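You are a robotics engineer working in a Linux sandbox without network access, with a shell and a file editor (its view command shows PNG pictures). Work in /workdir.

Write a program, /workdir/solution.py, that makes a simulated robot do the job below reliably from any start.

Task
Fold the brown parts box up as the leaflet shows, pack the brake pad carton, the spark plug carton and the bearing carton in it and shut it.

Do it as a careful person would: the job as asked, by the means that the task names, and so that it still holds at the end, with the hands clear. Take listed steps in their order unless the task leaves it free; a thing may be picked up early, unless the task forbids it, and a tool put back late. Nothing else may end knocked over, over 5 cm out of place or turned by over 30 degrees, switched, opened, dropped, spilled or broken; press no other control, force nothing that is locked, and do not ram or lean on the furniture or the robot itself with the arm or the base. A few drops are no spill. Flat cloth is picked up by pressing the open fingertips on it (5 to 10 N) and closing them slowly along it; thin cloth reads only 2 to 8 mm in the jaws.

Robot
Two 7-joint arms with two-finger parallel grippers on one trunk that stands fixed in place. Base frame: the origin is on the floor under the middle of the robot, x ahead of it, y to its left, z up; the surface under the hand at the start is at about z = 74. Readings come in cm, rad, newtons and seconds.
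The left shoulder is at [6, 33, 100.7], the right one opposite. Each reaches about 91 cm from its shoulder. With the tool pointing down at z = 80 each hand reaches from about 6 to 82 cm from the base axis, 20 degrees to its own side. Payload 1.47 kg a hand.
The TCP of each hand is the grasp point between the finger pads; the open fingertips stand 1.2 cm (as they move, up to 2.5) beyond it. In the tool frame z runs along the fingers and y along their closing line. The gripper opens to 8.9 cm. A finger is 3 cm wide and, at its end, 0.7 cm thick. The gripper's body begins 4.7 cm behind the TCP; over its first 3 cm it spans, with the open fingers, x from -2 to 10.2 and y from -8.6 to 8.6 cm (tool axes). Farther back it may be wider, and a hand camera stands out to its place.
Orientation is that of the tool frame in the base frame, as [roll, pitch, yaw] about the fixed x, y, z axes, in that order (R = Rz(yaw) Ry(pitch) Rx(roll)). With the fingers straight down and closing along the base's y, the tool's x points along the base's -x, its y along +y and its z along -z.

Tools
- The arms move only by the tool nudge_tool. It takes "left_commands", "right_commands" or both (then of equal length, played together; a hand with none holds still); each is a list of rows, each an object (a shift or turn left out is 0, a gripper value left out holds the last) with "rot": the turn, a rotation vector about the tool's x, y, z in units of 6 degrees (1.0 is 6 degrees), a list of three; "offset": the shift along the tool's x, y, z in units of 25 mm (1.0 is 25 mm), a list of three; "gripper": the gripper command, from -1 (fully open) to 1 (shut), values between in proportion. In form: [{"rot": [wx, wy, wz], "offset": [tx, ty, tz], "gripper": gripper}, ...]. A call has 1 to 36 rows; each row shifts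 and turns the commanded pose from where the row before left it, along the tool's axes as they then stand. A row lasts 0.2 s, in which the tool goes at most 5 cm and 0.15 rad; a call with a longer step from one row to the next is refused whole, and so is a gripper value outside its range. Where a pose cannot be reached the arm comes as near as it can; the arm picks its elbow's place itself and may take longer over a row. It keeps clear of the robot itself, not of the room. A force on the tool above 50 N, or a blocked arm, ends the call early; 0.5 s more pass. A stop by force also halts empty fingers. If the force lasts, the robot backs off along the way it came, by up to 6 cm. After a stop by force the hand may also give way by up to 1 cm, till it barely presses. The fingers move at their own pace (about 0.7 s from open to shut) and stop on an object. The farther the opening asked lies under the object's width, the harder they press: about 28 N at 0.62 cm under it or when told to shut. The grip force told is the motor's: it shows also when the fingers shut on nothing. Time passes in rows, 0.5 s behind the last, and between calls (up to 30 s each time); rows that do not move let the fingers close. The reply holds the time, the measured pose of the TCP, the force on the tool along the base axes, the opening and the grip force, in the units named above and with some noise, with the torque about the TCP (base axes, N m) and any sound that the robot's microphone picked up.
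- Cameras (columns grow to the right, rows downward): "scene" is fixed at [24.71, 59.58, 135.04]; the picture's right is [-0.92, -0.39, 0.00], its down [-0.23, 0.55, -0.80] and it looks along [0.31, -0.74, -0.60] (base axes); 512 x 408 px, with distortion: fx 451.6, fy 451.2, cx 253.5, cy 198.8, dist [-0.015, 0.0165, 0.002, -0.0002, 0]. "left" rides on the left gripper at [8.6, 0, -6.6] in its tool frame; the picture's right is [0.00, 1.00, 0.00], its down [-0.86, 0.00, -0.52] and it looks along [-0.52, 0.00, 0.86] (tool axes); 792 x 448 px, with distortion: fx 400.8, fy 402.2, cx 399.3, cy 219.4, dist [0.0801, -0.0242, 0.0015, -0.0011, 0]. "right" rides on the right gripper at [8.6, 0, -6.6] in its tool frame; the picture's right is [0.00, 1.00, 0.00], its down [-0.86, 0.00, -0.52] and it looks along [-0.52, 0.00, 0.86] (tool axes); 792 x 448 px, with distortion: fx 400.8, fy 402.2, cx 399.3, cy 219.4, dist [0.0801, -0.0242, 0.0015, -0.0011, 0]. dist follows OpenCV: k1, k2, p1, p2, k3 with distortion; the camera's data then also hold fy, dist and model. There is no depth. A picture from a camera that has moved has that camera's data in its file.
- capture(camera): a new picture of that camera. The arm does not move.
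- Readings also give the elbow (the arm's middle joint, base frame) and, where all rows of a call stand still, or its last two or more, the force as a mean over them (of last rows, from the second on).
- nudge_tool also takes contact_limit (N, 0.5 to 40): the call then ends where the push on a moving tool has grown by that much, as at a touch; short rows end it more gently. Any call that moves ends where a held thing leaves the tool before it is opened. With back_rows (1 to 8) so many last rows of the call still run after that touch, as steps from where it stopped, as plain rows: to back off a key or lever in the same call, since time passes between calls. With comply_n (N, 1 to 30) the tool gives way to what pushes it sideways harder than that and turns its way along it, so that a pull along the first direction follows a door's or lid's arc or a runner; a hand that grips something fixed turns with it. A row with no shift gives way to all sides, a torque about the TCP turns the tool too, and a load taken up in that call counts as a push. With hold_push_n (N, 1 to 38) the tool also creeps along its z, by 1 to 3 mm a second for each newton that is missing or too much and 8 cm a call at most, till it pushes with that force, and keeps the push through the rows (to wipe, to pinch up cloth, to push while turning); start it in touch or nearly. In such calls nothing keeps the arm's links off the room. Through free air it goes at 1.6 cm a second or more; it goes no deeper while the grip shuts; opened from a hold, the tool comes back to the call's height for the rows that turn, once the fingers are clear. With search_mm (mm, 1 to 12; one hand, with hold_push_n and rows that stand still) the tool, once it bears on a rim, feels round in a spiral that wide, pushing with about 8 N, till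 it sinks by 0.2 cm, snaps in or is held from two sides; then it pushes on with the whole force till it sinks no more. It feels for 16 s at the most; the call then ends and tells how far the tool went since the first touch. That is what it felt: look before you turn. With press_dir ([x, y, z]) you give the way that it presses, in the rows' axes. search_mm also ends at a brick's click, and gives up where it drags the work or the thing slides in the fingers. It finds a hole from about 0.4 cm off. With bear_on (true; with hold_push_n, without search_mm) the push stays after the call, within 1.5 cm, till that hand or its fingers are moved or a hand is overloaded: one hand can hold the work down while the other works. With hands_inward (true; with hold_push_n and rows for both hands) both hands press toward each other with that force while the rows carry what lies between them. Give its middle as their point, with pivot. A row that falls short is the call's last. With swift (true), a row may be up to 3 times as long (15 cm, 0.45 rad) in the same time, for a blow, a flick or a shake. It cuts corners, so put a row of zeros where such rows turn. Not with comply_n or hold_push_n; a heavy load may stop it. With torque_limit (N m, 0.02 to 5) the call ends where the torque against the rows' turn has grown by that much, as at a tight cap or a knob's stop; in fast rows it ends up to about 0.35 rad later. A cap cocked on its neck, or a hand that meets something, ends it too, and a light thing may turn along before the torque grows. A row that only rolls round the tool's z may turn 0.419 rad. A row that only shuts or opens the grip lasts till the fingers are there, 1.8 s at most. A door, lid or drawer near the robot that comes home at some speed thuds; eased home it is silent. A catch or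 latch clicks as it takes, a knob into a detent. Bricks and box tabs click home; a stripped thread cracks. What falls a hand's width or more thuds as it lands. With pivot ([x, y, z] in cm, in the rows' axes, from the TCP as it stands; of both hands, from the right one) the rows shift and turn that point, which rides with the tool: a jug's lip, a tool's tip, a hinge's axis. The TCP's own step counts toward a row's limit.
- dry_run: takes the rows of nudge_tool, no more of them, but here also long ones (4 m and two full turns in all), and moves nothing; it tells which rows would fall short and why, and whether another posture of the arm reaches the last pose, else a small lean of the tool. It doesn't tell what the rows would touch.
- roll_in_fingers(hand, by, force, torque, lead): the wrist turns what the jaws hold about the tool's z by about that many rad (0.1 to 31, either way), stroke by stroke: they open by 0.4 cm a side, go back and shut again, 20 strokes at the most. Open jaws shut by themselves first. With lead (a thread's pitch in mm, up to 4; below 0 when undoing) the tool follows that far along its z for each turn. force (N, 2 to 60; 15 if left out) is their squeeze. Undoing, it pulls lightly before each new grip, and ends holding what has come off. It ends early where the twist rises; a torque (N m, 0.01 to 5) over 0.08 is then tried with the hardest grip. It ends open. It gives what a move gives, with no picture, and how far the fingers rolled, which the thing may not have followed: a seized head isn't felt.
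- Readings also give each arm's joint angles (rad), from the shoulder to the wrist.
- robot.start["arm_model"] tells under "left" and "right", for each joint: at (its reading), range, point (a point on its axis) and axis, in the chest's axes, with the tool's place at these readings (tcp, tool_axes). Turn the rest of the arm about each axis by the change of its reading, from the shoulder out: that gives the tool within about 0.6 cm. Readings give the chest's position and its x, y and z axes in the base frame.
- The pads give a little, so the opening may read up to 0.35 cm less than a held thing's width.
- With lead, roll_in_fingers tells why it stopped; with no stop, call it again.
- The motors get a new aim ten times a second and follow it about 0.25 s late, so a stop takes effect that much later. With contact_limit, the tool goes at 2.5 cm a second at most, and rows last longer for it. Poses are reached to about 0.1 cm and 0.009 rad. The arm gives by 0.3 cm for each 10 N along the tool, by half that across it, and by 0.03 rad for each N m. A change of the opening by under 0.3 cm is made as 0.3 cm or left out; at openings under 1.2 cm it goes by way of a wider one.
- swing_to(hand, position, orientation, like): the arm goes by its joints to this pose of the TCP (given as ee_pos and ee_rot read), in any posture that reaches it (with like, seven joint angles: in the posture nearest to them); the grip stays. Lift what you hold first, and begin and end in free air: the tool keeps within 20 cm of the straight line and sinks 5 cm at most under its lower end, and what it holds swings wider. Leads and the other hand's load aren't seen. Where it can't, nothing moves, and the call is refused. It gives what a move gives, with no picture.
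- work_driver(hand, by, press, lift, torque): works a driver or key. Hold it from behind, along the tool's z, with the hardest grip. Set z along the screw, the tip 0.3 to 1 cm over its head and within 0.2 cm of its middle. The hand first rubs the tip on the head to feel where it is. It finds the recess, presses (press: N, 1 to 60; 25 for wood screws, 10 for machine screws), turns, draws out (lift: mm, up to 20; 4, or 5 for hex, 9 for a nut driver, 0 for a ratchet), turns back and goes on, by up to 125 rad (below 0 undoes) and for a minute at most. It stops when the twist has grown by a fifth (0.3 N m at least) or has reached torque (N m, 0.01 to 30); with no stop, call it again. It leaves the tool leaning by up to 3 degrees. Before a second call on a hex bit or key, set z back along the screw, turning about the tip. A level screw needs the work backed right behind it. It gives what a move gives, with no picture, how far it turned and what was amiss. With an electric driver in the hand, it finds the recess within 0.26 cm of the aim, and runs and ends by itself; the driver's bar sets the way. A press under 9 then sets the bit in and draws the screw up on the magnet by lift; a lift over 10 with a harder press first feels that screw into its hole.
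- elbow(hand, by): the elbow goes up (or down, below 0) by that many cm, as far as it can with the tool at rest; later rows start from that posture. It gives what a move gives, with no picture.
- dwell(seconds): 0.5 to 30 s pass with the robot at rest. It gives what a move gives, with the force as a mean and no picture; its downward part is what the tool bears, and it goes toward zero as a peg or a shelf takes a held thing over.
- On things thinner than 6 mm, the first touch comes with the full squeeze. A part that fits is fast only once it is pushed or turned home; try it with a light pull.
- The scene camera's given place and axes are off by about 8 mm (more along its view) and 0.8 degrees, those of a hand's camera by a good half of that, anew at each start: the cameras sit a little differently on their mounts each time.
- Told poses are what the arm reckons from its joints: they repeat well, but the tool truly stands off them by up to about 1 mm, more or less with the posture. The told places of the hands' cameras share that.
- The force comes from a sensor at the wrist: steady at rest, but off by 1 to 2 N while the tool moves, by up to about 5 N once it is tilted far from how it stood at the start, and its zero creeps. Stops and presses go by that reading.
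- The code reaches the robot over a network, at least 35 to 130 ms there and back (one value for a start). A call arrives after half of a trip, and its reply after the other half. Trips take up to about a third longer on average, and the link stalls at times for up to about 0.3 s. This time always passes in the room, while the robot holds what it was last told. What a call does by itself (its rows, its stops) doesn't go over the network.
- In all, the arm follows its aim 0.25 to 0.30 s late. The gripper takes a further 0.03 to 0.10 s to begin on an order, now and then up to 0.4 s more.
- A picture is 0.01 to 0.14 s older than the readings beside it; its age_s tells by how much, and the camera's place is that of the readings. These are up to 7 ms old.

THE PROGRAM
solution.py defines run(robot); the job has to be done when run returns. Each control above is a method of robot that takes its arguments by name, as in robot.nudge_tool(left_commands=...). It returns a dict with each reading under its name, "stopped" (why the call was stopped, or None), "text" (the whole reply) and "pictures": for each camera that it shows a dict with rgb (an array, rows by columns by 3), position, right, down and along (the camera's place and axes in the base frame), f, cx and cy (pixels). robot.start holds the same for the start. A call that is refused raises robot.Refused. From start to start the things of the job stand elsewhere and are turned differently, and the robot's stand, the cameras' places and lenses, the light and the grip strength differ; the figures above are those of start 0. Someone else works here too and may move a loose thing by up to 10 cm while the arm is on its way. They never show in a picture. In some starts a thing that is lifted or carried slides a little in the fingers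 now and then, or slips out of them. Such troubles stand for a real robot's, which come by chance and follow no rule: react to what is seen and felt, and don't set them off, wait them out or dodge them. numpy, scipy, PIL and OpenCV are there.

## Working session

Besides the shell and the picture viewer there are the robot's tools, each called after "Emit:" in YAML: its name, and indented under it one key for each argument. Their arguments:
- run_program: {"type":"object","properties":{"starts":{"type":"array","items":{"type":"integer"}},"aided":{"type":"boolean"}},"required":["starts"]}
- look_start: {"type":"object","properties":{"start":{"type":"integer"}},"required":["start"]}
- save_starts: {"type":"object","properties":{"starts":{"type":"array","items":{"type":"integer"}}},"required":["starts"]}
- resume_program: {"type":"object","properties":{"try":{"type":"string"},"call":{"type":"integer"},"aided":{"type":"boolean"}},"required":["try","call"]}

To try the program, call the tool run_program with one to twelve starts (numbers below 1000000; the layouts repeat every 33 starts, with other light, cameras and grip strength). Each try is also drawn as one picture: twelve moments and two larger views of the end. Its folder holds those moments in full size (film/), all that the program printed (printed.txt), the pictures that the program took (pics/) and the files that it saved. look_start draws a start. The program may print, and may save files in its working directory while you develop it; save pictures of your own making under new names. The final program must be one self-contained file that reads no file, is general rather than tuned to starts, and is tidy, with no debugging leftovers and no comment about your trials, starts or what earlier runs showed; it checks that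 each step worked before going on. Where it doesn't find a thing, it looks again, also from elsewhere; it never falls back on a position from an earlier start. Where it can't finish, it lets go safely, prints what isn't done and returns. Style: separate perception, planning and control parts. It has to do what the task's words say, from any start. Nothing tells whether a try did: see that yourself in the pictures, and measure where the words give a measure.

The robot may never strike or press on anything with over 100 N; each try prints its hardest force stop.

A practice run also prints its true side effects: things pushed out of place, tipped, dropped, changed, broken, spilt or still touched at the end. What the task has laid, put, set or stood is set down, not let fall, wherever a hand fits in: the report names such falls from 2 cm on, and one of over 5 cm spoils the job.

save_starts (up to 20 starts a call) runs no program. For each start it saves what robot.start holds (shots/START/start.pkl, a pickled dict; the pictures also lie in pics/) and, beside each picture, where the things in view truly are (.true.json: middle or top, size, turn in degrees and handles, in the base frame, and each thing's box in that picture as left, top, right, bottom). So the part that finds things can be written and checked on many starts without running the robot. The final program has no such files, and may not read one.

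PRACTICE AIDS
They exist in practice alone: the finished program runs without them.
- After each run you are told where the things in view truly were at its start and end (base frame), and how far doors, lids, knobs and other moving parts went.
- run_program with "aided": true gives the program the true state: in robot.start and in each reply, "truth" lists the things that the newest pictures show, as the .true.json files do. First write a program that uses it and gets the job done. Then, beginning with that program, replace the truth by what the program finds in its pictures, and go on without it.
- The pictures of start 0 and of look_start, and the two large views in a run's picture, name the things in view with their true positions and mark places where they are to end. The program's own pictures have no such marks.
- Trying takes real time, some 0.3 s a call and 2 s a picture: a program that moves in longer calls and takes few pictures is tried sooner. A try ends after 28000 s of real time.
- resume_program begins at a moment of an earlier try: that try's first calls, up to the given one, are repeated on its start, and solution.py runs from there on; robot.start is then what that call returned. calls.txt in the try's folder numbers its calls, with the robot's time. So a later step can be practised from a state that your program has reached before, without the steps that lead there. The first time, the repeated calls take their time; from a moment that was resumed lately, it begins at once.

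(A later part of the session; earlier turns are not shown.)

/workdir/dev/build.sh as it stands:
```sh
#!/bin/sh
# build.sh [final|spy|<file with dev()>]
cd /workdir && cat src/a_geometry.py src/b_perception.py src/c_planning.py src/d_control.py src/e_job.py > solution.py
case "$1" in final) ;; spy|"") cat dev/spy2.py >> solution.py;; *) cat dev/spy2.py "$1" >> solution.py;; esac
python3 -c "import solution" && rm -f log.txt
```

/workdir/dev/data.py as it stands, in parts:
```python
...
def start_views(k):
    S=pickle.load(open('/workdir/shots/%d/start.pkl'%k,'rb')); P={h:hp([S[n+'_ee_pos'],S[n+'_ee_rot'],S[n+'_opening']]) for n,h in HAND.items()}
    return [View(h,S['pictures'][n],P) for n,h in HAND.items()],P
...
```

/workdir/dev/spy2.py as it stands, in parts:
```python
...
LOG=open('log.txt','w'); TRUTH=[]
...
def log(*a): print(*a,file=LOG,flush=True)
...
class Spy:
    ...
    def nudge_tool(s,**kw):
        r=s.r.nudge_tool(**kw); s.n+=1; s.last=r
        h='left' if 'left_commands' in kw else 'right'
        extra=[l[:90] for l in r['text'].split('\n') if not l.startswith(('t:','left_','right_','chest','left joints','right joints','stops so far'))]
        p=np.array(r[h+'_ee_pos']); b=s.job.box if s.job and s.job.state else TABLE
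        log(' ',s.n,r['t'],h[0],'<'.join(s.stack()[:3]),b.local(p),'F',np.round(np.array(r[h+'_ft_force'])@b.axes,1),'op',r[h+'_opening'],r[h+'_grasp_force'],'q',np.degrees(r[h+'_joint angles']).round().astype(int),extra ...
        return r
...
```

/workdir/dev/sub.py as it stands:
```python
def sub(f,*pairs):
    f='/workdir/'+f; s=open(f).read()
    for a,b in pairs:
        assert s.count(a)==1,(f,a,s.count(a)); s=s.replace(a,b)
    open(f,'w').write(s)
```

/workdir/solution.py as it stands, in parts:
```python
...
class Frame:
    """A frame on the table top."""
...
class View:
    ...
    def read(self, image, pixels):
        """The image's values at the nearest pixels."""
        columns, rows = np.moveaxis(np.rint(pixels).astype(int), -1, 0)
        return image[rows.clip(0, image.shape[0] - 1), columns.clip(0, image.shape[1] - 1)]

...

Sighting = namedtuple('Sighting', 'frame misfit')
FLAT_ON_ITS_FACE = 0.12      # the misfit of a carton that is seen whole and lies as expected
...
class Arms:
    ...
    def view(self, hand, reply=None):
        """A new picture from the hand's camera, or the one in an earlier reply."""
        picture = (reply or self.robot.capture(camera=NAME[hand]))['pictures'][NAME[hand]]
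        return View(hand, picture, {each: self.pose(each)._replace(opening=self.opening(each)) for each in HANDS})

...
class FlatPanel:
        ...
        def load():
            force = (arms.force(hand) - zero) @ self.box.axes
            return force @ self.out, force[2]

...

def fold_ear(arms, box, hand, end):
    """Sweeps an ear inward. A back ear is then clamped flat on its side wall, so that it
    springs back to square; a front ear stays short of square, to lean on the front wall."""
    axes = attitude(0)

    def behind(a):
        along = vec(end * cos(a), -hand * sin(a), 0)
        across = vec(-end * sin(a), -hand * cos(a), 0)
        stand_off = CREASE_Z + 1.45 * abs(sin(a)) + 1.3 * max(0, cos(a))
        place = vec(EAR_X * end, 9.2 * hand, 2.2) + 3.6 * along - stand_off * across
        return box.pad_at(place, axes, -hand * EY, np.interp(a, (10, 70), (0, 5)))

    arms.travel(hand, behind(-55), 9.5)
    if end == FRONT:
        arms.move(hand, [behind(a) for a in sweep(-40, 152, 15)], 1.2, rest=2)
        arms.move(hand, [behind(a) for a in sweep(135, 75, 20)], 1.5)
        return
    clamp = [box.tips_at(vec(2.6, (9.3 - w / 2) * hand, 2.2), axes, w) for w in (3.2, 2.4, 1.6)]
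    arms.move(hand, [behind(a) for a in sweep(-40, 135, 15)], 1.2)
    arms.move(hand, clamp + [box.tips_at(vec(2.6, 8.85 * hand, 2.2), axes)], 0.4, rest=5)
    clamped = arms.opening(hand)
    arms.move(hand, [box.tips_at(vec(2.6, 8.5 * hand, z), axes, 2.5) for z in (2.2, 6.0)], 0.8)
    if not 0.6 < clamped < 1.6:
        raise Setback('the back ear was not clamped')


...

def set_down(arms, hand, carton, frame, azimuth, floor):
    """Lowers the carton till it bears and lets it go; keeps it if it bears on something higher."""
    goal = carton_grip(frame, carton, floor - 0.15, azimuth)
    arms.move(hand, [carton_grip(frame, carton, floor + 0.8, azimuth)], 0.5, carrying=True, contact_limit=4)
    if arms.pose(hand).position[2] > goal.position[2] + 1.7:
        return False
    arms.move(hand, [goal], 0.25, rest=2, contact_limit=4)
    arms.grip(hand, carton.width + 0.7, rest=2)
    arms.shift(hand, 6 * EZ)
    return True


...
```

Emit:
run_program:
  starts: [14,6,11]
  aided: true

```text
start 14: the program crashed; ended at 0 s after 0 calls; force stops 0; side effects: none; picture: runs/037_start14/film.png
truly, at the start (base frame, cm): brown parts box middle [45.5, -0.8, 74.1], turned -57.0 degrees; brake pad carton middle [50.2, -27.5, 75.3], turned 15.0 degrees; brown parts box inside top [45.6, -0.8, 74.3], turned -57.0 degrees; spark plug carton middle [44.9, 27.4, 75.2], turned 168.0 degrees; bearing carton middle [54.8, 25.3, 75.0], turned -93.0 degrees; brown parts box right front ear middle [43.5, -15.5, 74.1], turned to -0.0 degrees (shut 90.0, open 0.0); brown parts box right side middle [51.6, -10.4, 74.1], turned to 0.0 degrees (shut 90.0, open 0.0); brown parts box front wall middle [37.6, -5.9, 74.1], turned to -0.0 degrees (shut 90.0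, open 0.0); brown parts box wall top middle [35.5, -7.2, 74.1], turned to -0.0 degrees (shut 90.0, open 0.0); brown parts box inner wall middle [33.5, -8.5, 74.1], turned to 0.0 degrees (shut 90.0, open 0.0); brown parts box left back ear middle [47.2, 13.6, 74.1], turned to 0.0 degrees (shut 90.0, open 0.0); brown parts box left side middle [39.4, 8.7, 74.1], turned to 0.0 degrees (shut 90.0, open 0.0); brown parts box left lid wing middle [55.4, 17.7, 74.1], turned to 0.0 degrees (shut 90.0, open 0.0); brown parts box right back ear middle [59.4, -5.4, 74.1], turned to 0.0 degrees (shut 90.0, open 0.0); brown parts box back wall middle [53.3, 4.2, 74.1], turned to -0.0 degrees (shut 90.0, open 0.0); brown parts box left front ear middle [31.4, 3.5, 74.1], turned to -0.0 degrees (shut 90.0, open 0.0)
truly, at the end (base frame, cm): brown parts box middle [45.5, -0.8, 74.1], turned -57.0 degrees; brake pad carton middle [50.2, -27.5, 75.3], turned 15.0 degrees; brown parts box inside top [45.6, -0.8, 74.3], turned -57.0 degrees; spark plug carton middle [44.9, 27.4, 75.2], turned 168.0 degrees; bearing carton middle [54.8, 25.3, 75.0], turned -93.0 degrees; brown parts box right front ear middle [43.5, -15.5, 74.1], turned to -0.0 degrees (shut 90.0, open 0.0); brown parts box right side middle [51.6, -10.4, 74.1], turned to 0.0 degrees (shut 90.0, open 0.0); brown parts box front wall middle [37.6, -5.9, 74.1], turned to -0.0 degrees (shut 90.0, open 0.0); brown parts box wall top middle [35.5, -7.2, 74.1], turned to -0.0 degrees (shut 90.0, open 0.0); brown parts box inner wall middle [33.5, -8.5, 74.1], turned to 0.0 degrees (shut 90.0, open 0.0); brown parts box left back ear middle [47.2, 13.6, 74.1], turned to 0.0 degrees (shut 90.0, open 0.0); brown parts box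 left side middle [39.4, 8.7, 74.1], turned to 0.0 degrees (shut 90.0, open 0.0); brown parts box left lid wing middle [55.4, 17.7, 74.1], turned to 0.0 degrees (shut 90.0, open 0.0); brown parts box right back ear middle [59.4, -5.4, 74.1], turned to 0.0 degrees (shut 90.0, open 0.0); brown parts box back wall middle [53.3, 4.2, 74.1], turned to -0.0 degrees (shut 90.0, open 0.0); brown parts box left front ear middle [31.4, 3.5, 74.1], turned to -0.0 degrees (shut 90.0, open 0.0)
truly, parts that move: brown parts box right front ear turns from 90 (shut) to 0 (open) degrees: -0 at the start, -0 to -0 on the way, -0 at the end; brown parts box right side turns from 90 (shut) to 0 (open) degrees: 0 at the start, 0 to 0 on the way, 0 at the end; brown parts box front wall turns from 90 (shut) to 0 (open) degrees: -0 at the start, -0 to -0 on the way, -0 at the end; brown parts box wall top turns from 90 (shut) to 0 (open) degrees: -0 at the start, -0 to -0 on the way, -0 at the end; brown parts box inner wall turns from 90 (shut) to 0 (open) degrees: 0 at the start, 0 to 0 on the way, 0 at the end; brown parts box left back ear turns from 90 (shut) to 0 (open) degrees: 0 at the start, 0 to 0 on the way, 0 at the end; brown parts box left side turns from 90 (shut) to 0 (open) degrees: 0 at the start, 0 to 0 on the way, 0 at the end; brown parts box left lid wing turns from 90 (shut) to 0 (open) degrees: 0 at the start, 0 to 0 on the way, 0 at the end
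Traceback (most recent call last):
  File "solution.py", line 1709, in run
    for name,step in dev(job,S): log('==',name,'%.0f'%(time.time()-t0)); step()
                                 ~~~^^^^^^^^^^^^^^^^^^^^^^^^^^^^^^^^^^^
  File "solution.py", line 1643, in log
    def log(*a): print(*a,file=LOG,flush=True)
                 ~~~~~^^^^^^^^^^^^^^^^^^^^^^^^
TypeError: instrument.<locals>.wrapped() got an unexpected keyword argument 'file'

During handling of the above exception, another exception occurred:

Traceback (most recent call last):
  File "solution.py", line 1712, in run
    except Exception: print(traceback.format_exc())
                      ~~~~~^^^^^^^^^^^^^^^^^^^^^^^^
  File "solution.py", line 1704, in wrapped
    log('PRINT',*a); pr(*a)
    ~~~^^^^^^^^^^^^
  File "solution.py", line 1643, in log
    def log(*a): print(*a,file=LOG,flush=True)
                 ~~~~~^^^^^^^^^^^^^^^^^^^^^^^^
TypeError: instrument.<locals>.wrapped() got an unexpected keyword argument 'file'

start 6: the program crashed; ended at 0 s after 0 calls; force stops 0; side effects: none; picture: runs/037_start6/film.png
truly, at the start (base frame, cm): brown parts box middle [48.7, -8.4, 74.1], turned -77.0 degrees; brake pad carton middle [55.2, -42.8, 75.3], turned 94.0 degrees; brown parts box inside top [48.9, -8.3, 74.3], turned -77.0 degrees; spark plug carton middle [50.2, 13.6, 75.2], turned -42.0 degrees; bearing carton middle [58.9, 14.4, 75.0], turned -98.0 degrees; brown parts box left lid wing middle [64.5, 5.7, 74.1], turned to 0.0 degrees (shut 90.0, open 0.0); brown parts box left back ear middle [55.3, 4.6, 74.1], turned to 0.0 degrees (shut 90.0, open 0.0); brown parts box right side middle [51.2, -19.4, 74.1], turned to 0.0 degrees (shut 90.0, open 0.0);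 brown parts box right back ear middle [60.2, -17.4, 74.1], turned to 0.0 degrees (shut 90.0, open 0.0); brown parts box right front ear middle [41.9, -21.5, 74.1], turned to -0.0 degrees (shut 90.0, open 0.0); brown parts box left side middle [46.3, 2.7, 74.1], turned to 0.0 degrees (shut 90.0, open 0.0); brown parts box lid middle [66.4, -4.4, 74.1], turned to -0.0 degrees (shut 90.0, open 0.0); brown parts box lid flap middle [74.6, -2.6, 74.1], turned to 0.0 degrees (shut 90.0, open 0.0); brown parts box back wall middle [57.8, -6.4, 74.1], turned to -0.0 degrees (shut 90.0, open 0.0); brown parts box right lid wing middle [68.9, -14.5, 74.1], turned to 0.0 degrees (shut 90.0, open 0.0); brown parts box front wall middle [39.6, -10.4, 74.1], turned to -0.0 degrees (shut 90.0, open 0.0)
truly, at the end (base frame, cm): brown parts box middle [48.7, -8.4, 74.1], turned -77.0 degrees; brake pad carton middle [55.2, -42.8, 75.3], turned 94.0 degrees; brown parts box inside top [48.9, -8.3, 74.3], turned -77.0 degrees; spark plug carton middle [50.2, 13.6, 75.2], turned -42.0 degrees; bearing carton middle [58.9, 14.4, 75.0], turned -98.0 degrees; brown parts box left lid wing middle [64.5, 5.7, 74.1], turned to 0.0 degrees (shut 90.0, open 0.0); brown parts box left back ear middle [55.3, 4.6, 74.1], turned to 0.0 degrees (shut 90.0, open 0.0); brown parts box right side middle [51.2, -19.4, 74.1], turned to 0.0 degrees (shut 90.0, open 0.0); brown parts box right back ear middle [60.2, -17.4, 74.1], turned to 0.0 degrees (shut 90.0, open 0.0); brown parts box right front ear middle [41.9, -21.5, 74.1], turned to -0.0 degrees (shut 90.0, open 0.0); brown parts box left side middle [46.3, 2.7, 74.1], turned to 0.0 degrees (shut 90.0, open 0.0); brown parts box lid middle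 [66.4, -4.4, 74.1], turned to -0.0 degrees (shut 90.0, open 0.0); brown parts box lid flap middle [74.6, -2.6, 74.1], turned to 0.0 degrees (shut 90.0, open 0.0); brown parts box back wall middle [57.8, -6.4, 74.1], turned to -0.0 degrees (shut 90.0, open 0.0); brown parts box right lid wing middle [68.9, -14.5, 74.1], turned to 0.0 degrees (shut 90.0, open 0.0); brown parts box front wall middle [39.6, -10.4, 74.1], turned to -0.0 degrees (shut 90.0, open 0.0)
truly, parts that move: brown parts box left lid wing turns from 90 (shut) to 0 (open) degrees: 0 at the start, 0 to 0 on the way, 0 at the end; brown parts box left back ear turns from 90 (shut) to 0 (open) degrees: 0 at the start, 0 to 0 on the way, 0 at the end; brown parts box right side turns from 90 (shut) to 0 (open) degrees: 0 at the start, 0 to 0 on the way, 0 at the end; brown parts box right back ear turns from 90 (shut) to 0 (open) degrees: 0 at the start, 0 to 0 on the way, 0 at the end; brown parts box right front ear turns from 90 (shut) to 0 (open) degrees: -0 at the start, -0 to -0 on the way, -0 at the end; brown parts box left side turns from 90 (shut) to 0 (open) degrees: 0 at the start, 0 to 0 on the way, 0 at the end; brown parts box lid turns from 90 (shut) to 0 (open) degrees: -0 at the start, -0 to -0 on the way, -0 at the end; brown parts box lid flap turns from 90 (shut) to 0 (open) degrees: 0 at the start, 0 to 0 on the way, 0 at the end
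Traceback (most recent call last):
  File "solution.py", line 1709, in run
    for name,step in dev(job,S): log('==',name,'%.0f'%(time.time()-t0)); step()
                                 ~~~^^^^^^^^^^^^^^^^^^^^^^^^^^^^^^^^^^^
  File "solution.py", line 1643, in log
    def log(*a): print(*a,file=LOG,flush=True)
                 ~~~~~^^^^^^^^^^^^^^^^^^^^^^^^
TypeError: instrument.<locals>.wrapped() got an unexpected keyword argument 'file'

During handling of the above exception, another exception occurred:

Traceback (most recent call last):
  File "solution.py", line 1712, in run
    except Exception: print(traceback.format_exc())
                      ~~~~~^^^^^^^^^^^^^^^^^^^^^^^^
  File "solution.py", line 1704, in wrapped
    log('PRINT',*a); pr(*a)
    ~~~^^^^^^^^^^^^
  File "solution.py", line 1643, in log
    def log(*a): print(*a,file=LOG,flush=True)
                 ~~~~~^^^^^^^^^^^^^^^^^^^^^^^^
TypeError: instrument.<locals>.wrapped() got an unexpected keyword argument 'file'

start 11: the program crashed; ended at 0 s after 0 calls; force stops 0; side effects: none; picture: runs/037_start11/film.png
truly, at the start (base frame, cm): brown parts box middle [59.6, -5.7, 74.1], turned -116.0 degrees; brake pad carton middle [55.1, -28.3, 75.3], turned 24.0 degrees; brown parts box inside top [59.7, -5.8, 74.3], turned -116.0 degrees; spark plug carton middle [51.5, 17.4, 75.2], turned 35.0 degrees; bearing carton middle [63.7, 23.3, 75.0], turned -104.0 degrees; brown parts box left front ear middle [56.0, 8.6, 74.1], turned to -0.0 degrees (shut 90.0, open 0.0); brown parts box inner wall middle [46.8, 0.6, 74.1], turned to 0.0 degrees (shut 90.0, open 0.0); brown parts box wall top middle [49.0, -0.5, 74.1], turned to -0.0 degrees (shut 90.0, open 0.0);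 brown parts box right front ear middle [46.0, -11.6, 74.1], turned to -0.0 degrees (shut 90.0, open 0.0); brown parts box front wall middle [51.2, -1.6, 74.1], turned to -0.0 degrees (shut 90.0, open 0.0); brown parts box left side middle [64.6, 4.4, 74.1], turned to 0.0 degrees (shut 90.0, open 0.0); brown parts box right side middle [54.6, -15.9, 74.1], turned to 0.0 degrees (shut 90.0, open 0.0); brown parts box right back ear middle [62.9, -19.9, 74.1], turned to 0.0 degrees (shut 90.0, open 0.0); brown parts box left back ear middle [72.9, 0.3, 74.1], turned to 0.0 degrees (shut 90.0, open 0.0); brown parts box back wall middle [67.9, -9.8, 74.1], turned to -0.0 degrees (shut 90.0, open 0.0); brown parts box right lid wing middle [71.5, -23.1, 74.1], turned to 0.0 degrees (shut 90.0, open 0.0)
truly, at the end (base frame, cm): brown parts box middle [59.6, -5.7, 74.1], turned -116.0 degrees; brake pad carton middle [55.1, -28.3, 75.3], turned 24.0 degrees; brown parts box inside top [59.7, -5.8, 74.3], turned -116.0 degrees; spark plug carton middle [51.5, 17.4, 75.2], turned 35.0 degrees; bearing carton middle [63.7, 23.3, 75.0], turned -104.0 degrees; brown parts box left front ear middle [56.0, 8.6, 74.1], turned to -0.0 degrees (shut 90.0, open 0.0); brown parts box inner wall middle [46.8, 0.6, 74.1], turned to 0.0 degrees (shut 90.0, open 0.0); brown parts box wall top middle [49.0, -0.5, 74.1], turned to -0.0 degrees (shut 90.0, open 0.0); brown parts box right front ear middle [46.0, -11.6, 74.1], turned to -0.0 degrees (shut 90.0, open 0.0); brown parts box front wall middle [51.2, -1.6, 74.1], turned to -0.0 degrees (shut 90.0, open 0.0); brown parts box left side middle [64.6, 4.4, 74.1], turned to 0.0 degrees (shut 90.0, open 0.0); brown parts box right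 side middle [54.6, -15.9, 74.1], turned to 0.0 degrees (shut 90.0, open 0.0); brown parts box right back ear middle [62.9, -19.9, 74.1], turned to 0.0 degrees (shut 90.0, open 0.0); brown parts box left back ear middle [72.9, 0.3, 74.1], turned to 0.0 degrees (shut 90.0, open 0.0); brown parts box back wall middle [67.9, -9.8, 74.1], turned to -0.0 degrees (shut 90.0, open 0.0); brown parts box right lid wing middle [71.5, -23.1, 74.1], turned to 0.0 degrees (shut 90.0, open 0.0)
truly, parts that move: brown parts box left front ear turns from 90 (shut) to 0 (open) degrees: -0 at the start, -0 to -0 on the way, -0 at the end; brown parts box inner wall turns from 90 (shut) to 0 (open) degrees: 0 at the start, 0 to 0 on the way, 0 at the end; brown parts box wall top turns from 90 (shut) to 0 (open) degrees: -0 at the start, -0 to -0 on the way, -0 at the end; brown parts box right front ear turns from 90 (shut) to 0 (open) degrees: -0 at the start, -0 to -0 on the way, -0 at the end; brown parts box front wall turns from 90 (shut) to 0 (open) degrees: -0 at the start, -0 to -0 on the way, -0 at the end; brown parts box left side turns from 90 (shut) to 0 (open) degrees: 0 at the start, 0 to 0 on the way, 0 at the end; brown parts box right side turns from 90 (shut) to 0 (open) degrees: 0 at the start, 0 to 0 on the way, 0 at the end; brown parts box right back ear turns from 90 (shut) to 0 (open) degrees: 0 at the start, 0 to 0 on the way, 0 at the end
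Traceback (most recent call last):
  File "solution.py", line 1709, in run
    for name,step in dev(job,S): log('==',name,'%.0f'%(time.time()-t0)); step()
                                 ~~~^^^^^^^^^^^^^^^^^^^^^^^^^^^^^^^^^^^
  File "solution.py", line 1643, in log
    def log(*a): print(*a,file=LOG,flush=True)
                 ~~~~~^^^^^^^^^^^^^^^^^^^^^^^^
TypeError: instrument.<locals>.wrapped() got an unexpected keyword argument 'file'

During handling of the above exception, another exception occurred:

Traceback (most recent call last):
  File "solution.py", line 1712, in run
    except Exception: print(traceback.format_exc())
                      ~~~~~^^^^^^^^^^^^^^^^^^^^^^^^
  File "solution.py", line 1704, in wrapped
    log('PRINT',*a); pr(*a)
    ~~~^^^^^^^^^^^^
  File "solution.py", line 1643, in log
    def log(*a): print(*a,file=LOG,flush=True)
                 ~~~~~^^^^^^^^^^^^^^^^^^^^^^^^
TypeError: instrument.<locals>.wrapped() got an unexpected keyword argument 'file'
```

```bash
cd /workdir && python3 - <<'E'
exec(open('dev/sub.py').read())
sub('dev/spy2.py',("def log(*a): print(*a,file=LOG,flush=True)","def log(*a): LOG.write(' '.join(map(str,a))+'\\n'); LOG.flush()"))
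E
cat > dev/mock.py <<'E'
# kinematic smoke test of solution.py with stubbed perception; flaky=probability of a forced stop
import sys,os,pickle,random,numpy as np
os.makedirs('/tmp/mock',exist_ok=True); os.chdir('/tmp/mock')
G={'__name__':'solution'}; exec(compile(open('/workdir/solution.py').read(),'solution.py','exec'),G)
from scipy.spatial.transform import Rotation as R
k=int(sys.argv[1]); flaky=float(sys.argv[2]) if len(sys.argv)>2 else 0; random.seed(int(sys.argv[3]) if len(sys.argv)>3 else 0)
import json
T=json.load(open('/workdir/shots/%d/pics/000_scene.true.json'%k)); T={t['name']:t for t in (T['things'] if isinstance(T,dict) else T)}
class Robot:
    class Refused(Exception): pass
    def __init__(s): s.start=pickle.load(open('/workdir/shots/%d/start.pkl'%k,'rb')); s.r=dict(s.start); s.r.pop('truth',None); s.n=0
    def capture(s,camera): return {'pictures':{camera:s.start['pictures'][camera]}}
    def nudge_tool(s,**kw):
        h='left' if 'left_commands' in kw else 'right'; r=s.r=dict(s.r); s.n+=1
        p=np.array(r[h+'_ee_pos']); A=R.from_euler('xyz',r[h+'_ee_rot']).as_matrix(); rows=kw[h+'_commands']; assert 0<len(rows)<=36
        json.dumps(kw)
        for row in rows:
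            assert np.linalg.norm(row['offset'])<=2 and np.linalg.norm(row['rot'])<=1.43
            p=p+A@np.array(row['offset'])*2.5; A=A@R.from_rotvec(np.radians(row['rot'])*6).as_matrix()
            if 'gripper' in row: r[h+'_opening']=(1-row['gripper'])/2*8.89
        r[h+'_ee_pos']=list(p); r[h+'_ee_rot']=list(R.from_matrix(A).as_euler('xyz')); r['stopped']=None; r['text']=''
        r[h+'_joint angles']=[0]*6+[np.radians(G['wrap'](np.degrees(np.arctan2(A[1,0],A[0,0])))*(1 if h=='left' else -1))]
        f=sys._getframe(); names=[]
        while f: names.append(f.f_code.co_name); f=f.f_back
        if 'prise' in names: r[h+'_ft_force']=[0,(0 if 'travel' in names else 20)*(1 if h=='left' else -1),0]
        if 'fold_ear' in names: r[h+'_opening']=1.0
        if 'set_down' in names: s.moved=True
        if random.random()<flaky and 'look' not in names and 'find' not in names and 'let_go' not in names and 'check' not in names and 'survey' not in names: r['stopped']='force'
        return r
robot=Robot(); Frame=G['Frame']; b=T['brown parts box']
TYP={'side':79,'front ear':77,'back ear':93,'front wall':41,'floor':30,'wing':89,'back wall':30,'flap':62,'lid':17}
def track(views,state,loose=()):
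    s=dict(state)
    for g in loose:
        if g[0] in (G['LOCKED'],G['SHUT'],G['ROLLED']): s.update(g[0] if random.random()>flaky*10 else g[-1]); continue
        for n in g[0]:
            v=TYP[n.replace('left ','').replace('right ','')]
            if 'ear' in n and max(x[n] for x in g)<30: v=-30
            s[n]=v if random.random()>flaky*5 else v/2
    return s
def sight(views,state,c,edge,floor=0.):
    f=sys._getframe()
    while 'self' not in f.f_locals: f=f.f_back
    t=T.get(c.name,{'centre':[50,30],'yaw':0}); return G['Sighting'](f.f_locals['self'].cartons.get(c.name) or Frame(*t['centre'][:2],t['yaw']),0.05)
G.update(track_box=track,sight_carton=sight,check_pinch=lambda *a:None,support=lambda *a:0.7,calibrate=lambda v,s:s,find_table_edge=lambda *a:34.5,expected_end=lambda *a:np.zeros(9),held_end=lambda *a:np.zeros(9),
  find_blank=lambda v:{'x':b['centre'][0],'y':b['centre'][1],'yaw':G['wrap'](b['yaw']+90),**dict.fromkeys([*G['PANELS'],*G['MOUNT'][1],*G['MOUNT'][-1]],0.)})
G['run'](robot); print('calls',robot.n)
E
dev/build.sh spy; python3 dev/mock.py 6; grep -c . /tmp/mock/log.txt; grep '^==' /tmp/mock/log.txt | tail -3; for s in 1 2 3; do python3 dev/mock.py 14 0.02 $s | sort | uniq -c; done
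```

```text
calls 234
307
== fold the lid's flap 0
== pack the cartons 1
== shut the lid 1
      3 Setback: the left hand was stopped.
      4 Setback: the right hand was stopped.
      1 calls 287
      2 Setback: the left hand was stopped.
      2 Setback: the right hand was stopped.
      1 calls 227
      1 Setback: the fingers met something above the brake pad carton.
      1 Setback: the left hand was stopped.
      2 Setback: the right hand was stopped.
      1 calls 217
```

Emit:
run_program:
  starts: [14,6,11]
  aided: true

```text
start 14: the program ran to its end; ended at 669 s after 256 calls; force stops 0; side effects: none; picture: runs/038_start14/film.png
truly, at the start (base frame, cm): brown parts box middle [45.5, -0.8, 74.1], turned -57.0 degrees; brake pad carton middle [50.2, -27.5, 75.3], turned 15.0 degrees; brown parts box inside top [45.6, -0.8, 74.3], turned -57.0 degrees; spark plug carton middle [44.9, 27.4, 75.2], turned 168.0 degrees; bearing carton middle [54.8, 25.3, 75.0], turned -93.0 degrees; brown parts box right front ear middle [43.5, -15.5, 74.1], turned to -0.0 degrees (shut 90.0, open 0.0); brown parts box right side middle [51.6, -10.4, 74.1], turned to 0.0 degrees (shut 90.0, open 0.0); brown parts box front wall middle [37.6, -5.9, 74.1], turned to -0.0 degrees (shut 90.0, open 0.0); brown parts box wall top middle [35.5, -7.2, 74.1], turned to -0.0 degrees (shut 90.0, open 0.0); brown parts box inner wall middle [33.5, -8.5, 74.1], turned to 0.0 degrees (shut 90.0, open 0.0); brown parts box left back ear middle [47.2, 13.6, 74.1], turned to 0.0 degrees (shut 90.0, open 0.0); brown parts box left side middle [39.4, 8.7, 74.1], turned to 0.0 degrees (shut 90.0, open 0.0); brown parts box left lid wing middle [55.4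, 17.7, 74.1], turned to 0.0 degrees (shut 90.0, open 0.0); brown parts box right back ear middle [59.4, -5.4, 74.1], turned to 0.0 degrees (shut 90.0, open 0.0); brown parts box back wall middle [53.3, 4.2, 74.1], turned to -0.0 degrees (shut 90.0, open 0.0); brown parts box left front ear middle [31.4, 3.5, 74.1], turned to -0.0 degrees (shut 90.0, open 0.0)
truly, at the end (base frame, cm): brown parts box middle [39.5, 0.3, 74.1], turned -92.0 degrees; brown parts box right lid wing middle [39.6, -8.5, 76.7], turned to 89.3 degrees (shut 90.0, open 0.0); brown parts box left lid wing middle [40.2, 9.0, 76.7], turned to 88.1 degrees (shut 90.0, open 0.0); brown parts box right side middle [39.2, -8.9, 76.3], turned to 89.5 degrees (shut 90.0, open 0.0); brown parts box left side middle [39.8, 9.4, 76.3], turned to 89.8 degrees (shut 90.0, open 0.0); brown parts box right back ear middle [46.1, -6.7, 76.3], turned to 89.3 degrees (shut 90.0, open 0.0); brown parts box lid middle [40.2, 0.3, 78.3], turned to 93.8 degrees (shut 90.0, open 0.0); brown parts box back wall middle [46.7, 0.0, 76.3], turned to 87.1 degrees (shut 90.0, open 0.0); brown parts box wall top middle [32.6, 0.5, 78.5], turned to 81.1 degrees (shut 90.0, open 0.0); brown parts box lid flap middle [33.5, 0.5, 76.5], turned to 85.7 degrees (shut 90.0, open 0.0); brown parts box inner wall middle [33.0, 0.5, 76.4], turned to 97.8 degrees (shut 90.0, open 0.0); brown parts box front wall middle [32.3, 0.5, 76.3], turned to 89.4 degrees (shut 90.0, open 0.0)
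truly, parts that move: brown parts box right front ear turns from 90 (shut) to 0 (open) degrees: -0 at the start, -57.3 to 148.6 on the way, 89.5 at the end; brown parts box right side turns from 90 (shut) to 0 (open) degrees: 0 at the start, 0 to 155.2 on the way, 89.5 at the end; brown parts box front wall turns from 90 (shut) to 0 (open) degrees: -0 at the start, -0 to 90.7 on the way, 89.4 at the end; brown parts box wall top turns from 90 (shut) to 0 (open) degrees: -0 at the start, -0 to 98.5 on the way, 81.1 at the end; brown parts box inner wall turns from 90 (shut) to 0 (open) degrees: 0 at the start, 0 to 108.7 on the way, 97.8 at the end; brown parts box left back ear turns from 90 (shut) to 0 (open) degrees: 0 at the start, -73.1 to 172.1 on the way, 89.3 at the end; brown parts box left side turns from 90 (shut) to 0 (open) degrees: 0 at the start, 0 to 159.5 on the way, 89.8 at the end; brown parts box left lid wing turns from 90 (shut) to 0 (open) degrees: 0 at the start, 0 to 164.8 on the way, 88.1 at the end
Setback: the spark plug carton is not between the fingers.

start 6: the program ran to its end; ended at 713 s after 275 calls; force stops 0; side effects: none; picture: runs/038_start6/film.png
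truly, at the start (base frame, cm): brown parts box middle [48.7, -8.4, 74.1], turned -77.0 degrees; brake pad carton middle [55.2, -42.8, 75.3], turned 94.0 degrees; brown parts box inside top [48.9, -8.3, 74.3], turned -77.0 degrees; spark plug carton middle [50.2, 13.6, 75.2], turned -42.0 degrees; bearing carton middle [58.9, 14.4, 75.0], turned -98.0 degrees; brown parts box left lid wing middle [64.5, 5.7, 74.1], turned to 0.0 degrees (shut 90.0, open 0.0); brown parts box left back ear middle [55.3, 4.6, 74.1], turned to 0.0 degrees (shut 90.0, open 0.0); brown parts box right side middle [51.2, -19.4, 74.1], turned to 0.0 degrees (shut 90.0, open 0.0); brown parts box right back ear middle [60.2, -17.4, 74.1], turned to 0.0 degrees (shut 90.0, open 0.0); brown parts box right front ear middle [41.9, -21.5, 74.1], turned to -0.0 degrees (shut 90.0, open 0.0); brown parts box left side middle [46.3, 2.7, 74.1], turned to 0.0 degrees (shut 90.0, open 0.0); brown parts box lid middle [66.4, -4.4, 74.1], turned to -0.0 degrees (shut 90.0, open 0.0); brown parts box lid flap middle [74.6, -2.6, 74.1], turned to 0.0 degrees (shut 90.0, open 0.0); brown parts box back wall middle [57.8, -6.4, 74.1], turned to -0.0 degrees (shut 90.0, open 0.0); brown parts box right lid wing middle [68.9, -14.5, 74.1], turned to 0.0 degrees (shut 90.0, open 0.0); brown parts box front wall middle [39.6, -10.4, 74.1], turned to -0.0 degrees (shut 90.0, open 0.0)
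truly, at the end (base frame, cm): brown parts box middle [43.7, -0.1, 74.1], turned -90.0 degrees; brown parts box right lid wing middle [44.1, -8.8, 76.8], turned to 89.9 degrees (shut 90.0, open 0.0); brown parts box left lid wing middle [44.1, 8.6, 76.8], turned to 89.2 degrees (shut 90.0, open 0.0); brown parts box right side middle [43.7, -9.2, 76.3], turned to 90.0 degrees (shut 90.0, open 0.0); brown parts box left side middle [43.7, 9.1, 76.3], turned to 89.8 degrees (shut 90.0, open 0.0); brown parts box lid middle [44.4, -0.1, 78.4], turned to 93.3 degrees (shut 90.0, open 0.0); brown parts box back wall middle [51.0, -0.1, 76.3], turned to 87.2 degrees (shut 90.0, open 0.0); brown parts box wall top middle [36.8, -0.1, 78.5], turned to 81.3 degrees (shut 90.0, open 0.0); brown parts box lid flap middle [37.7, -0.1, 76.6], turned to 86.2 degrees (shut 90.0, open 0.0); brown parts box inner wall middle [37.2, -0.1, 76.4], turned to 97.6 degrees (shut 90.0, open 0.0); brown parts box front wall middle [36.5, -0.1, 76.3], turned to 89.4 degrees (shut 90.0, open 0.0)
truly, parts that move: brown parts box left lid wing turns from 90 (shut) to 0 (open) degrees: 0 at the start, 0 to 165.3 on the way, 89.2 at the end; brown parts box left back ear turns from 90 (shut) to 0 (open) degrees: 0 at the start, -60 to 172.1 on the way, 90.2 at the end; brown parts box right side turns from 90 (shut) to 0 (open) degrees: 0 at the start, 0 to 152.7 on the way, 90 at the end; brown parts box right back ear turns from 90 (shut) to 0 (open) degrees: 0 at the start, -48.6 to 172.1 on the way, 90.3 at the end; brown parts box right front ear turns from 90 (shut) to 0 (open) degrees: -0 at the start, -48.7 to 149.2 on the way, 89.5 at the end; brown parts box left side turns from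 90 (shut) to 0 (open) degrees: 0 at the start, 0 to 156 on the way, 89.8 at the end; brown parts box lid turns from 90 (shut) to 0 (open) degrees: -0 at the start, -0.3 to 93.3 on the way, 93.3 at the end; brown parts box lid flap turns from 90 (shut) to 0 (open) degrees: 0 at the start, 0 to 119 on the way, 86.2 at the end

start 11: the program ran to its end; ended at 501 s after 176 calls; force stops 0; side effects: none; picture: runs/038_start11/film.png
truly, at the start (base frame, cm): brown parts box middle [59.6, -5.7, 74.1], turned -116.0 degrees; brake pad carton middle [55.1, -28.3, 75.3], turned 24.0 degrees; brown parts box inside top [59.7, -5.8, 74.3], turned -116.0 degrees; spark plug carton middle [51.5, 17.4, 75.2], turned 35.0 degrees; bearing carton middle [63.7, 23.3, 75.0], turned -104.0 degrees; brown parts box left front ear middle [56.0, 8.6, 74.1], turned to -0.0 degrees (shut 90.0, open 0.0); brown parts box inner wall middle [46.8, 0.6, 74.1], turned to 0.0 degrees (shut 90.0, open 0.0); brown parts box wall top middle [49.0, -0.5, 74.1], turned to -0.0 degrees (shut 90.0, open 0.0); brown parts box right front ear middle [46.0, -11.6, 74.1], turned to -0.0 degrees (shut 90.0, open 0.0); brown parts box front wall middle [51.2, -1.6, 74.1], turned to -0.0 degrees (shut 90.0, open 0.0); brown parts box left side middle [64.6, 4.4, 74.1], turned to 0.0 degrees (shut 90.0, open 0.0); brown parts box right side middle [54.6, -15.9, 74.1], turned to 0.0 degrees (shut 90.0, open 0.0); brown parts box right back ear middle [62.9, -19.9, 74.1], turned to 0.0 degrees (shut 90.0, open 0.0); brown parts box left back ear middle [72.9, 0.3, 74.1], turned to 0.0 degrees (shut 90.0, open 0.0); brown parts box back wall middle [67.9, -9.8, 74.1], turned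 to -0.0 degrees (shut 90.0, open 0.0); brown parts box right lid wing middle [71.5, -23.1, 74.1], turned to 0.0 degrees (shut 90.0, open 0.0)
truly, at the end (base frame, cm): brown parts box middle [49.1, -0.1, 77.9], turned -89.0 degrees; brake pad carton middle [45.8, -25.7, 75.3], turned 23.0 degrees; brown parts box inside top [49.3, -0.1, 77.9], turned -89.0 degrees; spark plug carton middle [51.4, 23.8, 75.2], turned 33.0 degrees; bearing carton middle [63.7, 23.3, 75.0], turned -104.0 degrees; brown parts box lid middle [66.2, 0.1, 74.2], turned to -0.0 degrees (shut 90.0, open 0.0); brown parts box left front ear middle [44.3, 6.3, 83.2], turned to 89.5 degrees (shut 90.0, open 0.0); brown parts box left side middle [50.1, 9.1, 79.7], turned to 89.9 degrees (shut 90.0, open 0.0); brown parts box right lid wing middle [66.6, -10.2, 74.2], turned to 0.7 degrees (shut 90.0, open 0.0); brown parts box right back ear middle [56.0, -6.7, 76.2], turned to 92.2 degrees (shut 90.0, open 0.0); brown parts box back wall middle [57.4, 0.0, 74.1], turned to 31.2 degrees (shut 90.0, open 0.0); brown parts box lid flap middle [74.5, 0.2, 74.2], turned to 0.2 degrees (shut 90.0, open 0.0); brown parts box wall top middle [45.5, -0.1, 85.1], turned to 81.7 degrees (shut 90.0, open 0.0); brown parts box left lid wing middle [66.4, 8.6, 75.7], turned to 98.1 degrees (shut 90.0, open 0.0); brown parts box right side middle [50.3, -9.2, 79.7], turned to 89.7 degrees (shut 90.0, open 0.0); brown parts box left back ear middle [55.9, 6.7, 76.2], turned to 92.9 degrees (shut 90.0, open 0.0)
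truly, parts that move: brown parts box left front ear turns from 90 (shut) to 0 (open) degrees: -0 at the start, -50.3 to 148.1 on the way, 89.5 at the end; brown parts box inner wall turns from 90 (shut) to 0 (open) degrees: 0 at the start, 0 to 109.9 on the way, 97.3 at the end; brown parts box wall top turns from 90 (shut) to 0 (open) degrees: -0 at the start, -0 to 98.4 on the way, 81.7 at the end; brown parts box right front ear turns from 90 (shut) to 0 (open) degrees: -0 at the start, -44.6 to 150 on the way, 89.5 at the end; brown parts box front wall turns from 90 (shut) to 0 (open) degrees: -0 at the start, -0 to 90.7 on the way, 89.4 at the end; brown parts box left side turns from 90 (shut) to 0 (open) degrees: 0 at the start, 0 to 153.2 on the way, 89.9 at the end; brown parts box right side turns from 90 (shut) to 0 (open) degrees: 0 at the start, 0 to 151.5 on the way, 89.7 at the end; brown parts box right back ear turns from 90 (shut) to 0 (open) degrees: 0 at the start, -44.6 to 172.1 on the way, 92.2 at the end
Setback: the brake pad carton is not between the fingers.
SETBACK fold the lid's wings it did not work in 4 attempts
```

```bash
cd /workdir; cat > dev/lg.sh <<'E'
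#!/bin/sh
# lg.sh run [grep pattern] [width]
d=$(ls -d /workdir/runs/${1:-}* | tail -1); grep -E "${2:-.}" $d/log.txt | sed 's/  */ /g; s/\[ /[/g; s/array//g; s/stopped in row //; s/the force on the tool changed by.*/touch/' | cut -c1-${3:-200}
E
dev/lg.sh 038_start11 '^[A-Z=]' | tail -52; dev/lg.sh 038_start11 'fold_wing' | sed 's/<fold_wing[s]*//g; s/ q \[[^]]*\]//' | head -44
```

```text
== find the blank and the cartons 0
LOOK 4 #1 calibrate [59.53 -5.75 -26.2 ] err [-0.04 -0.06 0.17] sup 0.68 {}
LOOK 4 #1 calibrate [59.53 -5.75 -26.18] err [-0.04 -0.06 0.19] sup 0.68 {}
LOOK 4 #1 calibrate [54.41 -3.7 -24.52] err [-5.16 1.99 1.85] sup 0.12 {}
LOOK 4 #1 calibrate [59.04 -5.53 -26.38] err [-0.53 0.16 -0.01] sup 0.44 {}
LOOK 8 #3 calibrate [59.53 -5.76 -26.13] err [-0.05 -0.06 0.23] sup 0.67 {}
SEE 8 #3 brake pad carton (([54.99, -28.27, 23.51]), 'm0.05', ([-0.11, 0.03, -0.49])) 
SEE 8 #3 spark plug carton (([51.25, 17.3 , 33.46]), 'm0.09', ([-0.25, -0.1 , -1.54])) 
SEE 8 #3 bearing carton (([63.23, 23.03, 168.24]), 'm0.14', ([-0.47, -0.27, 2.24])) 
== make room round the blank 56
SEE 10 #4 brake pad carton (([55.23, -28.38, 22.89]), 'm0.06', ([0.13, -0.08, -1.11])) 
PRINT Setback: the brake pad carton is not between the fingers.
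SEE 17 #5 brake pad carton (([45.97, -25.81, 21.34]), 'm0.05', ([0.17, -0.11, -1.66])) 
SEE 20 #6 spark plug carton (([51.79, 17.29, 32.93]), 'm0.08', ([0.29, -0.11, -2.07])) 
END 24 #7 spark plug carton [-397. -379. -334. -266. -180. -63. 61. 180. 288.]
SEE 31 #8 spark plug carton (([51.66, 23.7 , 31.46]), 'm0.08', ([0.26, -0.1 , -1.54])) 
== fold up the sides 120
LOOK 34 #9 right fold_sides [59.56 -5.75 -26.17] err [-0.02 -0.05 0.2 ] sup 0.68 {}
LOOK 45 #10 right fold_sides [59.57 -5.72 -25.91] err [-0.05 -0.09 0.22] sup 0.67 {Rside: (79, 79), Rfront ear: (-24, -25), Rback ear: (-25, -25)}
LOOK 48 #11 left fold_sides [59.55 -5.72 -25.97] err [-0.05 -0.09 0.16] sup 0.58 {}
LOOK 54 #12 left fold_sides [47.71 -0.02 0.07] err [-0.08 -0.04 0.05] sup 0.67 {}
LOOK 57 #13 left fold_sides [47.72 -0.02 0.07] err [-0.07 -0.04 0.06] sup 0.70 {}
LOOK 68 #14 left fold_sides [47.76 -0.19 -0.29] err [-0.08 -0.04 -0. ] sup 0.57 {Lside: (81, 80), Lfront ear: (-28, -29), Lback ear: (-27, -29)}
== fold in the ears 280
LOOK 77 #15 left fold_ears [47.76 -0.14 -0.31] err [-0.08 0.01 -0.02] sup 0.61 {Lfront ear: (78, 77), Lback ear: (94, 94)}
LOOK 82 #16 right fold_ears [47.72 -0.29 -0.15] err [-0.02 -0.12 0.25] sup 0.68 {}
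LOOK 91 #17 right fold_ears [47.76 -0.29 -0.02] err [-0.04 -0.14 0.19] sup 0.65 {Rfront ear: (78, 78), Rback ear: (93, 93)}
== raise the front wall 395
LOOK 96 #18 right raise_front [47.75 -0.29 0.13] err [-0.07 -0.14 0.43] sup 0.59 {front wall: (43, 41)}
== roll the front wall over and lock it 439
LOOK 99 #19 left lock_front [47.7 -0.11 -0.14] err [-0.09 0.01 -0.1 ] sup 0.46 {}
LOOK 102 #20 right lock_front [47.76 -0.39 0.47] err [-0.05 -0.17 0.51] sup 0.55 {}
LOOK 112 #21 right lock_front [48.06 -0.05 1.01] err [-0.01 -0.04 -0. ] sup 0.44 {front wall: (91, 91), wall top: (96, 98), inner wall: (13, 16)}
LOOK 129 #22 right lock_front [48.07 -0.14 0.92] err [-0.03 -0.06 0.01] sup 0.43 {front wall: (91, 91), wall top: (81, 81), inner wall: (96, 98)}
== raise the back wall 561
LOOK 132 #23 left raise_back [48.09 -0.1 1.09] err [-0.02 -0.02 0.2 ] sup 0.57 {}
LOOK 140 #24 left raise_back [48.01 -0.08 0.81] err [-0.09 -0.01 -0.05] sup 0.49 {floor: (32, 31)}
== fold the lid's wings 608
LOOK 153 #25 left fold_wings [48. -0.1 0.66] err [-0.03 0.05 -0.12] sup 0.46 {Lwing: (63, 88)}
LOOK 159 #26 left fold_wings [47.99 -0.11 0.74] err [-0.03 0.04 -0.04] sup 0.49 {Lwing: (64, 93)}
LOOK 165 #27 left fold_wings [47.99 -0.08 0.68] err [-0.03 0.07 -0.11] sup 0.49 {Lwing: (64, 96)}
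LOOK 171 #28 left fold_wings [48. -0.11 0.65] err [-0.03 0.05 -0.14] sup 0.47 {Lwing: (64, 98)}
PRINT SETBACK fold the lid's wings it did not work in 4 attempts
FINAL 39.49999999999992 {x: np.float64(48.0), y: np.float64(-0.1), yaw: np.float64(0.8), floor: 31.3, front wall: 90.6, wall top: 81.7, inner wall: 97.5, back wall: 0.0, lid: 0.1, flap: 0.2, Lside: 89
 141 386.2 l travel<fold [17.81 8.5 11.46] F [0. 0.2 0.3] op 8.88 0.0 
 143 389.8 l prise<fold [17.83 8.57 1.46] F [-0.4 -0.6 1.8] op 8.88 0.2 
 144 392.3 l prise<fold [17.92 7.75 1.38] F [-2.8 9.4 3.7] op 8.92 1.2 
 145 394.0 l prise<fold [17.94 7.73 1.36] F [-3.6 14.8 4. ] op 8.92 1.5 
 146 395.3 l prise<fold [17.94 7.72 1.36] F [-5.9 16.8 5.1] op 8.92 0.8 
 147 398.9 l prise<fold [17.96 6.03 4.3 ] F [-4. 12. 7.1] op 8.92 0.2 
 148 401.0 l prise<fold [17.77 9.08 2.81] F [0.3 -0.1 0.2] op 8.88 0.1 
 149 405.9 l curl_over<fold [17.95 5.67 3.78] F [-3.4 16.1 -0.4] op 8.8 0.0 
 150 409.6 l curl_over<fold [18.26 4.32 3.5 ] F [-2.1 7. 14.1] op 5.08 2.4 
 151 412.5 l curl_over<fold [17.79 8.31 5.84] F [0.2 0.1 0.2] op 8.88 0.0 
 152 417.0 l travel<look [3.98 14.03 21.89] F [0.3 0.1 0.3] op 8.88 0.1 
LOOK 153 #25 left fold_wings [48. -0.1 0.66] err [-0.03 0.05 -0.12] sup 0.46 {Lwing: (63, 88)}
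 154 423.0 l travel<fold [17.83 8.49 11.47] F [0. 0.2 0.3] op 8.88 0.1 
 155 430.3 l curl_over<fold [18. 5.33 3.99] F [-3.4 12.6 -1. ] op 8.76 0.1 
 156 434.0 l curl_over<fold [18.21 4.33 3.5 ] F [-2.4 7.8 13. ] op 5.12 2.4 
 157 436.9 l curl_over<fold [17.85 8.38 6. ] F [0.1 0.1 -0.1] op 8.88 0.1 
 158 441.4 l travel<look [4.17 14.15 22.04] F [0.3 -0. 0.1] op 8.88 0.0 
LOOK 159 #26 left fold_wings [47.99 -0.11 0.74] err [-0.03 0.04 -0.04] sup 0.49 {Lwing: (64, 93)}
 160 447.2 l travel<fold [17.84 8.51 11.51] F [0.1 0.2 0.2] op 8.88 0.2 
 161 454.5 l curl_over<fold [17.94 5.34 4.05] F [-2.9 11.9 -0.7] op 8.76 0.1 
 162 458.2 l curl_over<fold [18.12 4.33 3.48] F [-3.4 6.9 12.3] op 5.12 2.2 
 163 461.1 l curl_over<fold [17.8 8.47 6.03] F [0.2 -0. 0.3] op 8.88 0.0 
 164 466.4 l travel<look [4.06 14.17 22.07] F [0.2 0.1 0.2] op 8.88 0.1 
LOOK 165 #27 left fold_wings [47.99 -0.08 0.68] err [-0.03 0.07 -0.11] sup 0.49 {Lwing: (64, 96)}
 166 472.1 l travel<fold [17.83 8.52 11.54] F [0.1 -0. 0.2] op 8.88 0.0 
 167 479.4 l curl_over<fold [18.04 5.31 3.81] F [-3.1 13.8 -0.7] op 8.72 0.0 
 168 483.1 l curl_over<fold [18.24 4.19 3.45] F [-3.6 8.9 14.9] op 5.08 2.1 
 169 486.1 l curl_over<fold [17.84 8.24 5.83] F [0.2 -0.1 0.1] op 8.88 0.1 
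 170 490.6 l travel<look [3.93 13.93 21.82] F [0.4 -0.1 0. ] op 8.88 0.0 
LOOK 171 #28 left fold_wings [48. -0.11 0.65] err [-0.03 0.05 -0.14] sup 0.47 {Lwing: (64, 98)}
```

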